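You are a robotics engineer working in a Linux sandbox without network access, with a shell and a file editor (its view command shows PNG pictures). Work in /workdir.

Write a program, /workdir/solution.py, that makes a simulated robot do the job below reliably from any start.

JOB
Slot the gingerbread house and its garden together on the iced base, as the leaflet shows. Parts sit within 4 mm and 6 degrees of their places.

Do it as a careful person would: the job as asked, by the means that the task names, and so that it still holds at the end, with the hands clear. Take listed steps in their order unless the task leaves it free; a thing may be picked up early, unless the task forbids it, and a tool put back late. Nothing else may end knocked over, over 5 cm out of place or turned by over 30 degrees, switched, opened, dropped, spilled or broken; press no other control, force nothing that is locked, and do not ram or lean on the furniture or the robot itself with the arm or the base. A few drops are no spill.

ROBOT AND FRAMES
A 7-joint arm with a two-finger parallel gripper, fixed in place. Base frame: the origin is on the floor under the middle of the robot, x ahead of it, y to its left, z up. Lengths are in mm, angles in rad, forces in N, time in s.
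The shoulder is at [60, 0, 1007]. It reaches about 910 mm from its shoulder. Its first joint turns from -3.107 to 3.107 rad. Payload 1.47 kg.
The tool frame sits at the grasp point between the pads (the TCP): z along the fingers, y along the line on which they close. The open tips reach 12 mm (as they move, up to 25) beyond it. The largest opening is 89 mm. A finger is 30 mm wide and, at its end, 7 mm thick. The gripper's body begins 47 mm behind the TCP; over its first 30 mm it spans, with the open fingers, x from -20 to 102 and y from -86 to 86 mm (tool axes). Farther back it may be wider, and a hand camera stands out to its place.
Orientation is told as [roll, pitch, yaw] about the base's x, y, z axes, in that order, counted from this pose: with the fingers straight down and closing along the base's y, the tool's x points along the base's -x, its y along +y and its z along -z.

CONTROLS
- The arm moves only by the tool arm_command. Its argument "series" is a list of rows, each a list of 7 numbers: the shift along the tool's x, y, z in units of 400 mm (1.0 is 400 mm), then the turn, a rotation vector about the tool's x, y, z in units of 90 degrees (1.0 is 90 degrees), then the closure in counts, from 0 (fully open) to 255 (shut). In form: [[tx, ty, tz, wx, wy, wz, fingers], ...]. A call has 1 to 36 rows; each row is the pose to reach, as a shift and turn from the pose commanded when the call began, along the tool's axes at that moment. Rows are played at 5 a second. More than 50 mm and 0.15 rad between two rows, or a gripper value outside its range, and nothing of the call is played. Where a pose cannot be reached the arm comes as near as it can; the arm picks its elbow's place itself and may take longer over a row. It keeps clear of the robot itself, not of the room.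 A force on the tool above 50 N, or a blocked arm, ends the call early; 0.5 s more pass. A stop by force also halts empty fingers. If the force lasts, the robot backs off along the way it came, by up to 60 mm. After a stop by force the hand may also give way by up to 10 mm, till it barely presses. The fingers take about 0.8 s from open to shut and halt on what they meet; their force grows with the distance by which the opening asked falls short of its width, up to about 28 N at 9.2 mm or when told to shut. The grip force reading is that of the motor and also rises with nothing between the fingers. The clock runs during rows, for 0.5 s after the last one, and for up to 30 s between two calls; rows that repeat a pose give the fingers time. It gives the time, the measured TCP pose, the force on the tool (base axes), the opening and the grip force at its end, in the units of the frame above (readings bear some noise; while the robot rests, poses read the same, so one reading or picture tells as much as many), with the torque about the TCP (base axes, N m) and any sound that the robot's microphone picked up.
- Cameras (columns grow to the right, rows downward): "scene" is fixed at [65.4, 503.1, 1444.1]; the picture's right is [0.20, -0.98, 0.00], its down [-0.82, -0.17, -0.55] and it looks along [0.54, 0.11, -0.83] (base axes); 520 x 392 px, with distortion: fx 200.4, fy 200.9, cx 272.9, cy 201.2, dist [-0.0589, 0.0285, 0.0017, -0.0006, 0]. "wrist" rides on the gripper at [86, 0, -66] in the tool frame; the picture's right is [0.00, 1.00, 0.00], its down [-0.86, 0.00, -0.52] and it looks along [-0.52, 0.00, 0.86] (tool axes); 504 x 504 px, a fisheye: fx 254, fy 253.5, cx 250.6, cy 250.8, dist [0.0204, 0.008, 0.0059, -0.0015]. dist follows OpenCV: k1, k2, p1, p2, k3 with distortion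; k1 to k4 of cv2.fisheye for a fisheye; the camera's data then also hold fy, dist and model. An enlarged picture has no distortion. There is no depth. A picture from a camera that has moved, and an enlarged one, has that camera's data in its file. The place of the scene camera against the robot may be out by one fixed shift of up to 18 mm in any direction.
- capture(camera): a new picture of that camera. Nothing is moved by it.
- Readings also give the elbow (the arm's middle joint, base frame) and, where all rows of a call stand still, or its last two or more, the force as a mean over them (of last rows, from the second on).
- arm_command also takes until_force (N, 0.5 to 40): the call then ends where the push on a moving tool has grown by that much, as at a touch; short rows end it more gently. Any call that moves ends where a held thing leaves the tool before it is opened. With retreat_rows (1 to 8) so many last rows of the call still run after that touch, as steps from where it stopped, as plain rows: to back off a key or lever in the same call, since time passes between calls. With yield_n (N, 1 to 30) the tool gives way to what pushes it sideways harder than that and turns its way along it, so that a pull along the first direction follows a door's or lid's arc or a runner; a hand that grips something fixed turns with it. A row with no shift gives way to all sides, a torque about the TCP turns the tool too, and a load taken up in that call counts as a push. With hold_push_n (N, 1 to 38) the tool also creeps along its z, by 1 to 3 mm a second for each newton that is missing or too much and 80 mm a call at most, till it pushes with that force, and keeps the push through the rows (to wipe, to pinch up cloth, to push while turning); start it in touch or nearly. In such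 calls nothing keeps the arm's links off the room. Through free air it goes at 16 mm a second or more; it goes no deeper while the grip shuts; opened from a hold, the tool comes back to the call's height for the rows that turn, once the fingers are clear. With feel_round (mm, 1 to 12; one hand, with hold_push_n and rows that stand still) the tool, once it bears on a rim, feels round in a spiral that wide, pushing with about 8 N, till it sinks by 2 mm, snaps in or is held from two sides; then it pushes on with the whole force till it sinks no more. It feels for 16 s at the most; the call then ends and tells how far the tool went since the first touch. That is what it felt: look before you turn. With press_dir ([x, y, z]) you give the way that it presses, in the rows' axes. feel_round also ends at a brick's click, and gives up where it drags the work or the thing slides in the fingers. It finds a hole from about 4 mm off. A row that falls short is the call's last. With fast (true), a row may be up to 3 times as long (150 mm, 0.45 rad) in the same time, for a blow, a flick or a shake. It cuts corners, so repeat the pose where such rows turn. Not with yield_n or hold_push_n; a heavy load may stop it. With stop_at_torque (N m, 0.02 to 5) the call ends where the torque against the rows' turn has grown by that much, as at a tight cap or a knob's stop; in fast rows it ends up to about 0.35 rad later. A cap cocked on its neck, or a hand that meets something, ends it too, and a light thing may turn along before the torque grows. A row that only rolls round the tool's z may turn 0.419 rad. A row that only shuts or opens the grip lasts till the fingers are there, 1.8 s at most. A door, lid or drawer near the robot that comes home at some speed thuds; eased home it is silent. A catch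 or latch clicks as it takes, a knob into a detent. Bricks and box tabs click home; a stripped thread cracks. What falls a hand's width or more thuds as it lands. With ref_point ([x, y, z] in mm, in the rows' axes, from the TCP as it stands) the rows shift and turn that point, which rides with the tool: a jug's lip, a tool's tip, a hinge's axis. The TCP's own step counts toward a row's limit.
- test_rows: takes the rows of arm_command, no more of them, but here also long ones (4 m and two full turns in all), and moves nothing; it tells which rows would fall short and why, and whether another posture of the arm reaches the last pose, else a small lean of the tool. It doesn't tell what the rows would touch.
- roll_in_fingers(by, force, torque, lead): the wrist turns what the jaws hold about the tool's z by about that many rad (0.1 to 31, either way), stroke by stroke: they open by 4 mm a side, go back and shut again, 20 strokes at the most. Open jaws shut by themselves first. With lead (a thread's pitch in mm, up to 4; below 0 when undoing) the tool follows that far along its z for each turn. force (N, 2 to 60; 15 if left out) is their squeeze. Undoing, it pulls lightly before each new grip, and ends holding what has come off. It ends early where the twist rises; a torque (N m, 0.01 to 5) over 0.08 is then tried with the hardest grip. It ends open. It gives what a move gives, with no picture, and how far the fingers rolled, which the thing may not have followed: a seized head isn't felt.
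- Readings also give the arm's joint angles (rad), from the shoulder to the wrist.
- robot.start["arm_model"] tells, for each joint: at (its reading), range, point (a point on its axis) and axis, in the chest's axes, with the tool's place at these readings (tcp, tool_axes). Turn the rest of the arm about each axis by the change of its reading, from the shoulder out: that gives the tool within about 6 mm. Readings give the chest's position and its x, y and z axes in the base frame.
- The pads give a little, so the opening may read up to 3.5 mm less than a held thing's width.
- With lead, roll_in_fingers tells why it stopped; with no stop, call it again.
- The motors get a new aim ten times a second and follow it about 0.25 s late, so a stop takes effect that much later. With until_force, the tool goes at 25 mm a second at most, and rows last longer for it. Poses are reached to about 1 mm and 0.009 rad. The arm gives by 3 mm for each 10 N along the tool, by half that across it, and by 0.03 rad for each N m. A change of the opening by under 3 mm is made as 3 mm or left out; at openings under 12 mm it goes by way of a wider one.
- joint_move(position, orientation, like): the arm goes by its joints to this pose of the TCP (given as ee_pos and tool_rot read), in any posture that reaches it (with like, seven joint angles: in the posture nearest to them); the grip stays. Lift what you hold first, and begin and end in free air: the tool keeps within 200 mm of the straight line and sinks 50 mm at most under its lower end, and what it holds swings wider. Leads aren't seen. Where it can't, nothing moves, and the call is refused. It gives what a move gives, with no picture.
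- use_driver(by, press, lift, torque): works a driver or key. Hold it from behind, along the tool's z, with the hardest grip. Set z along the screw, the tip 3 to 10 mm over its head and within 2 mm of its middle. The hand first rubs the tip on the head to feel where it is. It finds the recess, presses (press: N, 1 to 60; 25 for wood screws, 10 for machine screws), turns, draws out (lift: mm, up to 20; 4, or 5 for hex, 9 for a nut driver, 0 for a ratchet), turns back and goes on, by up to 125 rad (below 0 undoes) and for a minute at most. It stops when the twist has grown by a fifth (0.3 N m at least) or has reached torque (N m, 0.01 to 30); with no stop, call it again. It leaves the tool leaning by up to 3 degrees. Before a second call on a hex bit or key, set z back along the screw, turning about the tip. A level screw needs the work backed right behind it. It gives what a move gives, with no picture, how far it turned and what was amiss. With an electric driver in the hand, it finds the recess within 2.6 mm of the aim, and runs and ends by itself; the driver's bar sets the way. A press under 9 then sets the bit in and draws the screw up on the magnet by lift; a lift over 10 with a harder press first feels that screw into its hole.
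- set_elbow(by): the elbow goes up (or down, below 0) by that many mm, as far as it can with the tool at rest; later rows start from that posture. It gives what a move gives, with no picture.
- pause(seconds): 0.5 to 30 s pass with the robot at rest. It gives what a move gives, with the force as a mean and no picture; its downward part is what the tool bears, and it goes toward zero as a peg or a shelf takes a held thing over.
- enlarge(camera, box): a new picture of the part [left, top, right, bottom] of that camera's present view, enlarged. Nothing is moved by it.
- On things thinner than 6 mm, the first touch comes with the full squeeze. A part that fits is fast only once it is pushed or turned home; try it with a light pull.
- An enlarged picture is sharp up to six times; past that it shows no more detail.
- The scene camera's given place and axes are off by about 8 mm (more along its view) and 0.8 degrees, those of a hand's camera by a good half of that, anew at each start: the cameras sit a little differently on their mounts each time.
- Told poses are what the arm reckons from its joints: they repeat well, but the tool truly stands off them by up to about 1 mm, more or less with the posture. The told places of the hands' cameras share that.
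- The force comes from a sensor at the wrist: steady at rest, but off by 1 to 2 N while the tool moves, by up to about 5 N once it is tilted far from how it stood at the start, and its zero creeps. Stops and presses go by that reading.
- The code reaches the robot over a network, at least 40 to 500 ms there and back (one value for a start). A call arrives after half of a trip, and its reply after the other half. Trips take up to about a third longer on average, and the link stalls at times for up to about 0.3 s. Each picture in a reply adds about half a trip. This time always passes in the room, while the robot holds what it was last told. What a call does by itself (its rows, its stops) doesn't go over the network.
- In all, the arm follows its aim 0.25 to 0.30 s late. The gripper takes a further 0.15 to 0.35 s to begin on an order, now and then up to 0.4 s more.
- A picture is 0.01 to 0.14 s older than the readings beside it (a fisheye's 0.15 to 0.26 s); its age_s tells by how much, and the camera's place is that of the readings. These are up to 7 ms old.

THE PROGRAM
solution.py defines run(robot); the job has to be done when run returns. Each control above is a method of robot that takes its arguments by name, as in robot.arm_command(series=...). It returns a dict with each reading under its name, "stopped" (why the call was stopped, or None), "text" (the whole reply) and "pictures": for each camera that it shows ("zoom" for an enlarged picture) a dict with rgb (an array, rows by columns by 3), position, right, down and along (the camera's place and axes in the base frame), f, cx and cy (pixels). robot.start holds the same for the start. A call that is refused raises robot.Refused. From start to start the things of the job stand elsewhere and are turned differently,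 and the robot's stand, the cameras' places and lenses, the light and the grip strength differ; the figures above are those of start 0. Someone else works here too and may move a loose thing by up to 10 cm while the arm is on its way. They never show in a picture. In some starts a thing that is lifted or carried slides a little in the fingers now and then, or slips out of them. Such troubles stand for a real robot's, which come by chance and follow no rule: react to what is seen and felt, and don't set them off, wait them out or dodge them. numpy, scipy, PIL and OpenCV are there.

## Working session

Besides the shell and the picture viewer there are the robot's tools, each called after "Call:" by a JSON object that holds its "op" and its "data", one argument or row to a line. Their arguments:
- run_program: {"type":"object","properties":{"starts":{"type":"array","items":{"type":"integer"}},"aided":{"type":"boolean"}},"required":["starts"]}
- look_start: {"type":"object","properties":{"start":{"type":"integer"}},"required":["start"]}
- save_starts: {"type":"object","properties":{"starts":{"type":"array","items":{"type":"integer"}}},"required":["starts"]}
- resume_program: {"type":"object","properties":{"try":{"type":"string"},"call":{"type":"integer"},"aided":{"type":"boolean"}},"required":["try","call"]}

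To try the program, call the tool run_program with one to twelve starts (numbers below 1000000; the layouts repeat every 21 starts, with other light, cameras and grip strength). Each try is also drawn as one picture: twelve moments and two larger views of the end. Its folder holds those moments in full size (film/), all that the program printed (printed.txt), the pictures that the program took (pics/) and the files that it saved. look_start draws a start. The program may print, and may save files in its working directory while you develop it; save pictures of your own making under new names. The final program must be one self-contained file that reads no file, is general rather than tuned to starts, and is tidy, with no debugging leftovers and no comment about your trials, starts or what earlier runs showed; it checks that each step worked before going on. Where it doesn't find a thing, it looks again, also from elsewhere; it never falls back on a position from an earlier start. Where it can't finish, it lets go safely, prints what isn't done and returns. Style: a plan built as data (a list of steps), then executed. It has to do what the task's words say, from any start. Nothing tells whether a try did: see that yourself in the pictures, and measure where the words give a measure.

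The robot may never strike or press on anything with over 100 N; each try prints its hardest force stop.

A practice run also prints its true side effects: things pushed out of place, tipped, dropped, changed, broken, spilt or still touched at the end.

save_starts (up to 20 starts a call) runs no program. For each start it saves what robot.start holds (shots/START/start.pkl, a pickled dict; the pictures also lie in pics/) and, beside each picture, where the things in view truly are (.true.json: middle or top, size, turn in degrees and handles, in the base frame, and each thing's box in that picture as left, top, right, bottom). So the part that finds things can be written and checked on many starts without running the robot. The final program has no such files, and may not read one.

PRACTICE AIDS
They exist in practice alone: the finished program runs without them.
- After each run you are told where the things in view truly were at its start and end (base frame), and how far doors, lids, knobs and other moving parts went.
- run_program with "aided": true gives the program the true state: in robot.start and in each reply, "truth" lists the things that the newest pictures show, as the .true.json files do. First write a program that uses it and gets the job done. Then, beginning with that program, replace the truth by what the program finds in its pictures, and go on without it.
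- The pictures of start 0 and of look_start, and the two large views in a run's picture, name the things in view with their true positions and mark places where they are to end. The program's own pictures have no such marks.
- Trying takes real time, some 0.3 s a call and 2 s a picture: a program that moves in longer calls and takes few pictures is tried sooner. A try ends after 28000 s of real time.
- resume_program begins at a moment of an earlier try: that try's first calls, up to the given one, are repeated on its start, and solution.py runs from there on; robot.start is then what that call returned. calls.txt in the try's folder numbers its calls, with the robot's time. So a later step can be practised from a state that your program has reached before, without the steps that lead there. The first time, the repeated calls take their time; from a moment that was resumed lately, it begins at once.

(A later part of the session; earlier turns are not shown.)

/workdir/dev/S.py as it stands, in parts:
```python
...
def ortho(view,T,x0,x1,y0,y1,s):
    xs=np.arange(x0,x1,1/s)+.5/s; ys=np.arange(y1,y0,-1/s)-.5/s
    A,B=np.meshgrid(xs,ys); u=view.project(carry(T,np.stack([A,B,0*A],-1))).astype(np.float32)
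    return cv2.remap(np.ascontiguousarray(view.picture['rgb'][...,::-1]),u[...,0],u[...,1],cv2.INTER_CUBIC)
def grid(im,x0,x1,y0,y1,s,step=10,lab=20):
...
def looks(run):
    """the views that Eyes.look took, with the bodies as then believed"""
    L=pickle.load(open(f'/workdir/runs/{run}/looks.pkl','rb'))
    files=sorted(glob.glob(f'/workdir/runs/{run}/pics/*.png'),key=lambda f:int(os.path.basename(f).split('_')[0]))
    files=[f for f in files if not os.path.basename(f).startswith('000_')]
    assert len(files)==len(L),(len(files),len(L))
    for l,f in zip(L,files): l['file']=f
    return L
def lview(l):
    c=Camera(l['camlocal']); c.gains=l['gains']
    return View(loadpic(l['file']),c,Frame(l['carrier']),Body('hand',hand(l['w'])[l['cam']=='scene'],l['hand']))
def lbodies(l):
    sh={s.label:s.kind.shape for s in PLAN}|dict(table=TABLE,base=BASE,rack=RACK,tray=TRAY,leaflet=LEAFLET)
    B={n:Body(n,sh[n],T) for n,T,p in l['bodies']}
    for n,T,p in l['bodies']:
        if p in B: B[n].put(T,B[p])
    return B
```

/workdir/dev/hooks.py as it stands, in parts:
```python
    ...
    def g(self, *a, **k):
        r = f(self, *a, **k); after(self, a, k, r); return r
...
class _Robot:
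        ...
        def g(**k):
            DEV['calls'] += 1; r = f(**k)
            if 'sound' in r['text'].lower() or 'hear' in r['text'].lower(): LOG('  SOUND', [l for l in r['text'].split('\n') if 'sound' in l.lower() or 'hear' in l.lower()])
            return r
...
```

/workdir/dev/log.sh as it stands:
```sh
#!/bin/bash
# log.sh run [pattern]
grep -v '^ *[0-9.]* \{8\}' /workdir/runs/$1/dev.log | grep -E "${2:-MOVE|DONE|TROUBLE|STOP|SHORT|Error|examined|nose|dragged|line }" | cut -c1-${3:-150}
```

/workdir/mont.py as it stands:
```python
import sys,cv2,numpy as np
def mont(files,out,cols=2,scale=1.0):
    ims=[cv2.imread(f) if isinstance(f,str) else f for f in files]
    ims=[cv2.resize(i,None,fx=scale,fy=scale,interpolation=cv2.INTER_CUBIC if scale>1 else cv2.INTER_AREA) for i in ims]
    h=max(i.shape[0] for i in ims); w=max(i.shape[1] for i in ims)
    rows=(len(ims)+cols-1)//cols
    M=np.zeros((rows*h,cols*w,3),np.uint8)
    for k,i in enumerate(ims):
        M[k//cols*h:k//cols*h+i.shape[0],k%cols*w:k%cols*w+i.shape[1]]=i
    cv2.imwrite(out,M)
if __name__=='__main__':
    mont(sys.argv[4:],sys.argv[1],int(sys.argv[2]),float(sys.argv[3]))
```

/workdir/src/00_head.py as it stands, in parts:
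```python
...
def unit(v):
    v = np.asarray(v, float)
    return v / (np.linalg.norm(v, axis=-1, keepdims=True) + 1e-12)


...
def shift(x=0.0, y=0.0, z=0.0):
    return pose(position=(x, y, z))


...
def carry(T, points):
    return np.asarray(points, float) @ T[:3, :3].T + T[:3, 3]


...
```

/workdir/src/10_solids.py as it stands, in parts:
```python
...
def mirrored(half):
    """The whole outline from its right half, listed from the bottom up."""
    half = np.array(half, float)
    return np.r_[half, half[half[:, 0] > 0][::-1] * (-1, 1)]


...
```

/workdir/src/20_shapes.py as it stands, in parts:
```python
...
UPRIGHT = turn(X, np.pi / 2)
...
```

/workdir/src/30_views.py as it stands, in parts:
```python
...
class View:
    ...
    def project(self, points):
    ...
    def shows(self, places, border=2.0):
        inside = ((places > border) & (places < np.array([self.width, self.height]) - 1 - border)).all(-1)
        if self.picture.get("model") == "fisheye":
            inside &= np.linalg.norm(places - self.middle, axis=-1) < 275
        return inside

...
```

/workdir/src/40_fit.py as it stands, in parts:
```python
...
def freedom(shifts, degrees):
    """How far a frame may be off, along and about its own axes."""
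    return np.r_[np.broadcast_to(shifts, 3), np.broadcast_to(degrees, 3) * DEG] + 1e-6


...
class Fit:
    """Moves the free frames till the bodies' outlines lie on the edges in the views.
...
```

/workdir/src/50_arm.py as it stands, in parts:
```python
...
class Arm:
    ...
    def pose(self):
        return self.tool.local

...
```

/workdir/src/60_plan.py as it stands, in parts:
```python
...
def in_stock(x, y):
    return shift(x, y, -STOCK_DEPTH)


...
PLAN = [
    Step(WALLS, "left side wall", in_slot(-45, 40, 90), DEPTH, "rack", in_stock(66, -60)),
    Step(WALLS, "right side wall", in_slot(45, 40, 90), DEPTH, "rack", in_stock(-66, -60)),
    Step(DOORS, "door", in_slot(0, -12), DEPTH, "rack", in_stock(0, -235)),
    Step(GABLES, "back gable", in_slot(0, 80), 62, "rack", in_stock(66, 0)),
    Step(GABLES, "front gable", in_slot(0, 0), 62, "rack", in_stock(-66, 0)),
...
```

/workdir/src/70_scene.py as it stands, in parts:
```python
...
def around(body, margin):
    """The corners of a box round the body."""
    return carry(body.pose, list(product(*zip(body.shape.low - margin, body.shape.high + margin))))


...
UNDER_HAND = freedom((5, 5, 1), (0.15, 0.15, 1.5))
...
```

Call:
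{"op": "resume_program", "data": {
  "try": "020_start4",
  "call": 382,
  "aided": true
}}

```text
start 4: the program ran to its end; ended at 873 s after 84 calls; force stops 0; side effects: none; picture: runs/022_start4/film.png
truly, at the start (base frame, mm): iced house base middle [526.0, 57.0, 750.0], turned -92.0 degrees; gingerbread side wall middle [665.0, 431.0, 780.0], turned -92.0 degrees; gingerbread gable middle [725.0, 430.0, 803.0], turned -92.0 degrees; dark tree half middle [606.0, 467.0, 782.0], turned -92.0 degrees; light tree half middle [603.0, 333.0, 787.0], turned -92.0 degrees; gingerbread fence middle [545.0, 434.0, 767.0], turned -92.0 degrees; gingerbread roof panel middle [588.0, -176.0, 772.0], turned -90.0 degrees; candy cane middle [475.0, -154.0, 782.0], turned -90.0 degrees; gingerbread side wall middle [662.0, 299.0, 780.0], turned -92.0 degrees; gingerbread gable middle [722.0, 298.0, 803.0], turned -92.0 degrees; dark tree half middle [605.0, 401.0, 782.0], turned -92.0 degrees; light tree half middle [601.0, 267.0, 787.0], turned -92.0 degrees; gingerbread fence middle [542.0, 303.0, 767.0], turned -92.0 degrees; gingerbread roof panel middle [588.0, -304.0, 772.0], turned -90.0 degrees; candy cane middle [475.0, -214.0, 782.0], turned -90.0 degrees; chocolate door middle [489.0, 370.0, 773.0], turned -92.0 degrees
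truly, at the end (base frame, mm): iced house base middle [525.0, 57.0, 750.0], turned -92.0 degrees; gingerbread side wall middle [564.0, 11.0, 783.0], turned -2.0 degrees; gingerbread gable middle [525.0, 56.0, 806.0], turned 89.0 degrees; dark tree half middle [487.0, -45.0, 785.0], turned -91.0 degrees; light tree half middle [493.0, 159.0, 790.0], turned -2.0 degrees; gingerbread fence middle [519.0, 441.0, 767.0], turned -98.0 degrees; gingerbread roof panel middle [565.0, 99.0, 840.0], turned 89.0 degrees; candy cane middle [475.0, -154.0, 782.0], turned -90.0 degrees; gingerbread side wall middle [566.0, 101.0, 783.0], turned -1.0 degrees; gingerbread gable middle [605.0, 55.0, 806.0], turned 89.0 degrees; dark tree half middle [494.0, 160.0, 785.0], turned -91.0 degrees; light tree half middle [488.0, -44.0, 790.0], turned -2.0 degrees; gingerbread fence middle [499.0, 310.0, 767.0], turned -98.0 degrees; gingerbread roof panel middle [563.0, 12.0, 840.0], turned 89.0 degrees; candy cane middle [475.0, -214.0, 782.0], turned -90.0 degrees; chocolate door middle [514.0, 57.0, 776.0], turned 88.0 degrees
```

```bash
cd /workdir && dev/log.sh 022_start4 "PIC|GRIP|FREE|CANE|Error" 130 | sed 's/np.float64//g; s/  */ /g; s/\[ /[/g' | cut -d' ' -f3- | uniq; python3 - <<'EOF'
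exec(open('/workdir/dev/S.py').read())
L=looks('022_start4')
ims=[]
for k in (2,5,8):
    l=L[k]; v=lview(l); B=lbodies(L[k+1]); T=B['tray'].pose@in_stock(-95.5,-113)@UPRIGHT
    ims.append(grid(ortho(v,T,-15,35,0,75,9),-15,35,0,75,9,5,10))
cv2.imwrite('/tmp/a.png',np.hstack(ims))
ims=[cv2.imread(L[k]['file']) for k in range(10,16)]
cv2.imwrite('/tmp/b.png',np.vstack([np.hstack(ims[:3]),np.hstack(ims[3:])]))
EOF
```

```text
PIC-READ [-0.13 0.05 0.53 -0.02 0.04 0.05] [-0.22 0.12 -0.34 1.81 0.05 1.22 -1.31]
PIC-READ [-0.78 0.45 0.74 -0.09 0. 0.02] [-0.31 -0.09 -0.43 2.33 0.51 0.85 0.02]
PIC-READ [-0.69 -0.03 0.61 -0.11 0.04 0.09] [-0.06 0.63 -0.2 1.54 0.19 1.42 0.69]
PIC-READ [-0.03 0.01 -0.08 0.01 0.01 0. ] [-0.06 0.63 -0.2 1.54 0.19 1.42 0.69]
CANE TRUE [-0.8 1. -0.7] yaw -0.2 tilt 2
PIC-READ [0. 0. 0. 0. 0. -0.] [-0.06 0.63 -0.2 1.54 0.19 1.42 0.69]
CANE TRUE [-0.8 0.9 -0.7] yaw -0.2 tilt 2
PIC-READ [-0.14 0.87 0.57 -0.02 0.05 0.05] [-0.04 -0.32 -0.36 2.81 0.59 0.48 1.33]
PIC-READ [-0.09 -0.07 -0.05 0. 0. -0.01] [-0.04 -0.32 -0.36 2.81 0.59 0.48 1.33]
CANE TRUE [1. -0.1 1.1] yaw -0.1 tilt 2
PIC-READ [0.01 0.01 0.01 -0. 0. -0. ] [-0.04 -0.32 -0.36 2.81 0.59 0.48 1.33]
CANE TRUE [1. -0.2 1. ] yaw -0.1 tilt 2
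PIC-READ [0.52 -0.03 0.04 -0.02 0.02 0.02] [-0.02 -0.3 -0.39 2.77 -0.93 0.62 -1.09]
PIC-READ [0.07 -0.12 -0.05 0. -0. 0. ] [-0.02 -0.3 -0.39 2.77 -0.93 0.62 -1.09]
CANE TRUE [1.8 -0.4 -0.1] yaw -0.2 tilt 2
PIC-READ [0. -0.01 0.01 0. 0. 0. ] [-0.02 -0.3 -0.39 2.77 -0.93 0.62 -1.09]
CANE TRUE [1.8 -0.6 0. ] yaw -0.2 tilt 2
PIC-READ [0.48 -0.17 0.48 -0.03 -0.01 0.01] [0.19 0.36 -0.24 1.71 0.1 1.08 -0.89]
PIC-READ [-0.51 0.13 0.4 -0.14 0.07 0.09] [0.52 0.26 -0.37 1.69 0.07 1.64 1.15]
PIC-READ [-0.54 0.32 0.29 -0.02 -0. 0. ] [0.75 0.45 -0.48 1.74 -0.27 0.91 1.68]
PIC-READ [0.37 0.05 0.33 0.03 0.03 0.02] [0.64 -0.32 -0.57 2.43 -0.2 0.99 -1.04]
PIC-READ [0.09 0.07 0.32 -0.02 0.01 -0.01] [0.61 -0.38 -0.19 2.58 -0.63 0.94 -0.52]
PIC-READ [-0.4 0.36 0.34 -0.13 0.03 -0.02] [0.62 0.72 -0.21 1.2 -0.15 1.56 0.95]
PIC-READ [-0.56 0.76 0.44 -0.08 0.03 0.01] [0.92 0.41 -0.33 1.92 0.18 0.84 2.2 ]
GRIP 238 (5.9, 0.1) 16.0
GRIP 241 (5.3, 5.3) 16.0
GRIP 243 (5.3, 5.0) 16.0
GRIP 245 (4.8, 26.1) 16.0
GRIP 245 (4.8, 25.7) 16.0
GRIP 246 (4.8, 26.6) 16.0
GRIP 246 (4.8, 26.4) 16.0
GRIP 247 (4.8, 9.4) 16.0
GRIP 247 (4.8, 9.5) 16.0
GRIP 248 (4.8, 26.8) 16.0
GRIP 248 (4.8, 26.4) 16.0
GRIP 249 (4.8, 26.7) 16.0
GRIP 249 (4.8, 26.3) 16.0
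GRIP 250 (4.8, 26.5) 16.0
FREE 230 (8.1, 0.1) 16.0
FREE 240 (5.9, 0.0) 16.0
FREE 244 (3.9, 0.0) 16.0
FREE 246 (3.9, 0.1) 16.0
FREE 248 (2.0, 0.0) 16.0
FREE 249 (2.0, 0.1) 16.0
FREE 250 (2.0, 0.1) 16.0
FREE 251 (0.0, 22.7) 16.0
FREE 252 (0.0, 22.7) 16.0Traceback (most recent call last):
  File "<stdin>", line 2, in <module>
  File "<string>", line 44, in looks
AssertionError: (21, 18)
```

View /tmp/a.png

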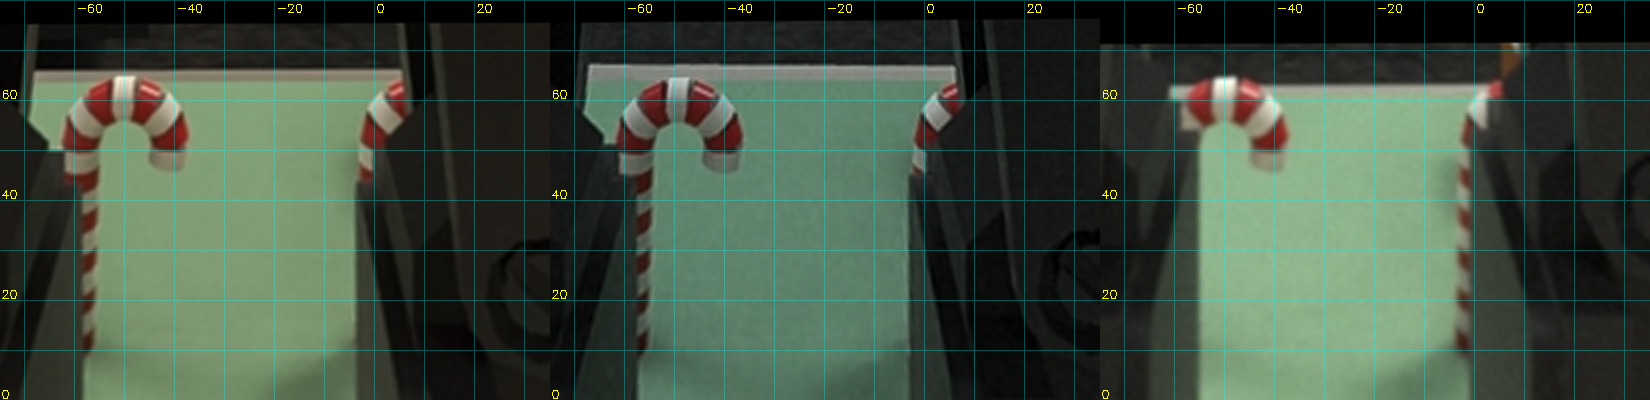

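View /tmp/b.png

```text
The path /tmp/b.png does not exist. Please provide a valid path.
```

```bash
cd /workdir && sed -i "s/    assert len(files)==len(L),(len(files),len(L))/    files=files[len(files)-len(L):]/" dev/S.py && ls runs/022_start4/pics/*.png | head -6 && python3 - <<'EOF'
exec(open('/workdir/dev/S.py').read())
L=looks('022_start4')
ims=[]
print([(l['t'],os.path.basename(l['file'])) for l in L])
for k in (3,6,9):
    l=L[k]; v=lview(l); B=lbodies(L[k+1]); T=B['tray'].pose@in_stock(-95.5,-113)@UPRIGHT
    ims.append(grid(ortho(v,T,-15,35,0,75,9),-15,35,0,75,9,5,10))
cv2.imwrite('/tmp/a.png',np.hstack(ims))
ims=[cv2.imread(L[k]['file']) for k in range(11,17)]
cv2.imwrite('/tmp/b.png',np.vstack([np.hstack(ims[:3]),np.hstack(ims[3:])]))
EOF
```

```text
runs/022_start4/pics/432_zoom.png
runs/022_start4/pics/433_scene.png
runs/022_start4/pics/434_wrist.png
runs/022_start4/pics/436_zoom.png
runs/022_start4/pics/438_zoom.png
runs/022_start4/pics/440_zoom.png
[(755.5, '436_zoom.png'), (760.4, '438_zoom.png'), (763.9, '440_zoom.png'), (763.9, '441_zoom.png'), (763.9, '442_zoom.png'), (768.2, '444_zoom.png'), (768.2, '445_zoom.png'), (768.2, '446_zoom.png'), (777.2, '449_zoom.png'), (777.2, '450_zoom.png'), (777.2, '451_zoom.png'), (781.0, '453_zoom.png'), (785.6, '455_zoom.png'), (788.5, '457_zoom.png'), (794.5, '460_zoom.png'), (796.7, '462_zoom.png'), (801.1, '464_zoom.png'), (805.3, '466_zoom.png')]
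```

View /tmp/a.png

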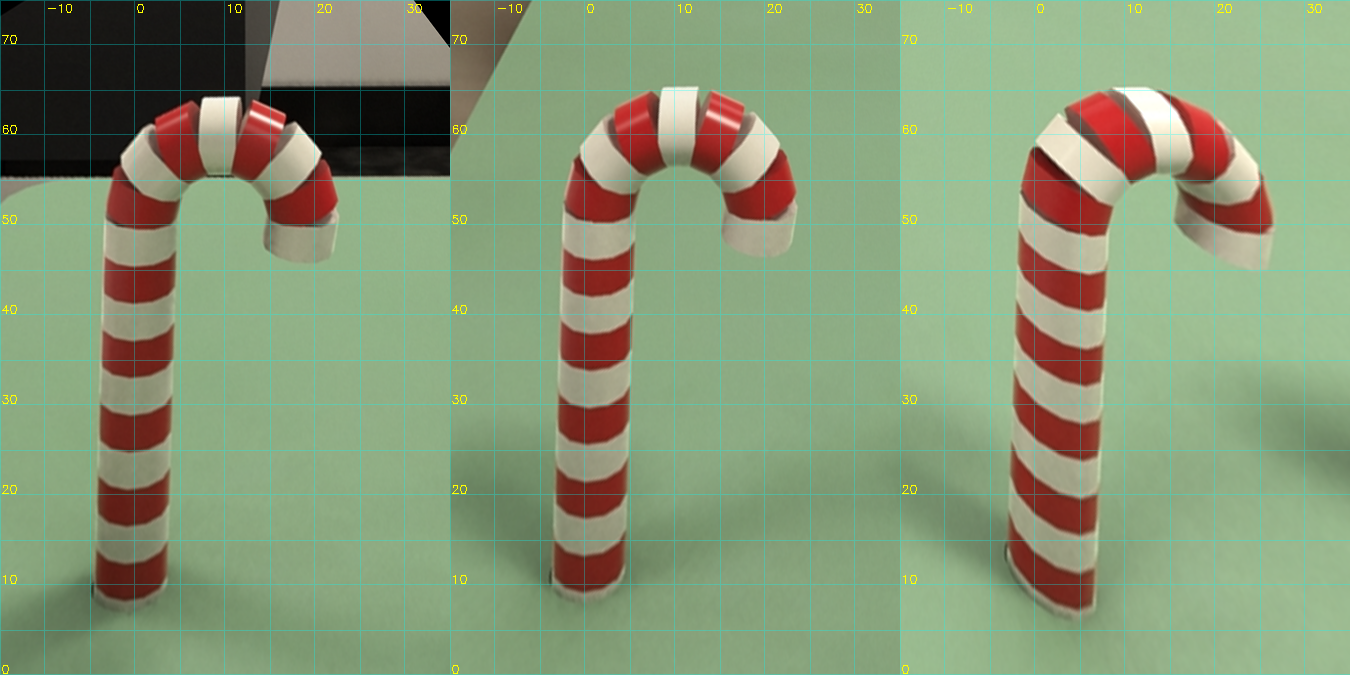

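View /tmp/b.png

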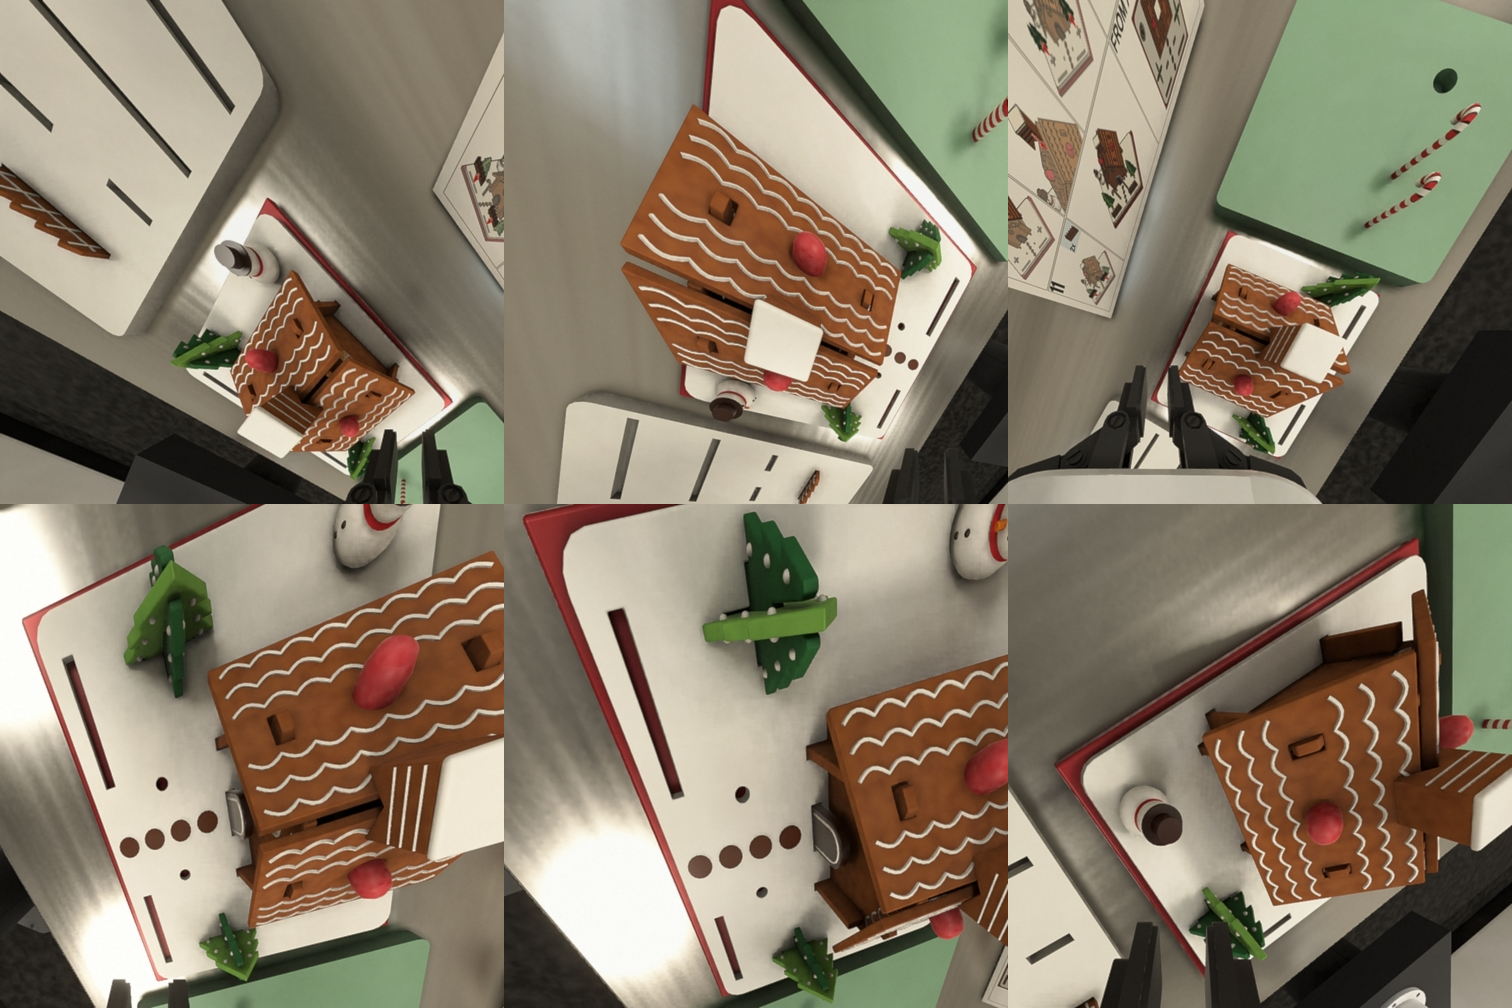

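```bash
cd /workdir && python3 - <<'EOF'
exec(open('/workdir/dev/S.py').read())
def best_views(runs,name,tmin=0,n=2,axis=1,cond=lambda B:True):
    best=[]
    for r in runs:
        for l in looks(r):
            if l['cam']!='wrist': continue
            B=lbodies(l)
            if name not in B or not cond(B): continue
            c=B[name]; T=l['carrier']@l['camlocal']; d=carry(c.pose,c.shape.centre)-T[:3,3]
            side=unit(d)@c.pose[:3,axis]
            if abs(side)>0.5 and np.linalg.norm(d)<330:
                v=lview(l); p=v.project(around(c,0))
                if v.shows(p,0).mean()>0.7: best.append((np.ptp(p,axis=0).max()*abs(side),r,l,side))
    best.sort(key=lambda x:-x[0]); return best[:n]
ims=[]
for s,r,l,side in best_views(['020_start4','020_start0','020_start8'],'front gable',cond=lambda B:B['front gable'].parent is B['base'] and B['left roof panel'].parent is not B['base']):
    v=lview(l); B=lbodies(l); g=B['front gable']; Fit([v],[B['base'],g],{B['base']:UNDER_HAND,g:freedom((2,1,0.02),(2,0.02,1))},list(B.values()),4)
    T=g.pose@shift(y=-3*np.sign(side))@UPRIGHT
    im=grid(ortho(v,T,-65,65,45,115,6),-65,65,45,115,6,5,10)
    new=[(60,0),(60,58),(40.2,74.6),(45.3,80.6),(46,83.9),(38.3,90.3),(35,89.2),(30.2,83),(0,108.3)]
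    cv2.polylines(im,[np.int32((mirrored(new)-(-65,115))*(6,-6))],False,(255,0,255),1); ims.append(im); print(r,l['t'])
top=np.hstack(ims); ims=[]
for s,r,l,side in best_views(['020_start4','020_start0','020_start8','022_start4'],'chimney',n=3,cond=lambda B:B['chimney'].parent is B['tray'])+best_views(['020_start4','020_start0','020_start8','022_start4'],'chimney',n=2,cond=lambda B:B['chimney'].parent is B['base']):
    v=lview(l); B=lbodies(l); g=B['chimney']
    T=(g.pose if g.parent is B['tray'] else B['base'].pose@PLAN[8].place)@shift(y=-13*np.sign(side))@UPRIGHT
    ims.append(grid(ortho(v,T,-26,26,-8,50,6),-26,26,-8,50,6,5,10)); print(r,l['t'],side)
bot=np.hstack(ims); bot=np.pad(bot,((0,0),(0,max(0,top.shape[1]-bot.shape[1])),(0,0)))[:,:top.shape[1]]
cv2.imwrite('/tmp/a.png',np.vstack([top,bot]))
EOF
dev/log.sh 020_start8 "fit|examined" 100 | awk '$1>690 && $1<725'
```

```text
020_start8 410.3
020_start0 503.6
020_start8 428.6 0.7645859844530069
020_start8 426.9 0.6084914365647587
020_start0 833.0 -0.5393010005260094
022_start4 794.5 0.6178437464608506
020_start0 867.5 0.6790921686827746
 692.0   fit128 1.1s base 311/0.89 right_side_wall 41/0.93 snowman 9/0.57 left_roof_panel 70/0.24 ri
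 692.0   examined True [-4.  -2.4  1.7 -0.1  4.7 -2.9] 
 696.3   fit129 0.8s base 373/0.99 snowman 6/0.36 left_roof_panel 41/0.19 right_roof_panel 103/0.50 
 698.7   fit130 0.7s base 292/0.76 left_side_wall 5/0.83 snowman 128/0.77 left_roof_panel 94/0.39 ri
 707.7   fit131 0.8s base 782/0.73 chimney 40/0.83 left_roof_panel 295/0.76 right_roof_panel 138/0.5
 707.7   fit132 0.3s base 254/0.97 chimney 37/0.97 left_roof_panel 53/0.38 right_roof_panel 75/0.58
 712.4   fit133 0.4s base 301/0.91 chimney 37/0.97 left_roof_panel 62/0.45 right_roof_panel 67/0.52
 724.1   fit134 1.2s base 330/0.91 right_side_wall 35/0.80 snowman 9/0.41 left_roof_panel 82/0.28 ri
 724.1   examined True [-3.4 -0.4  1.6  0.5  5.1 -2.8] 
```

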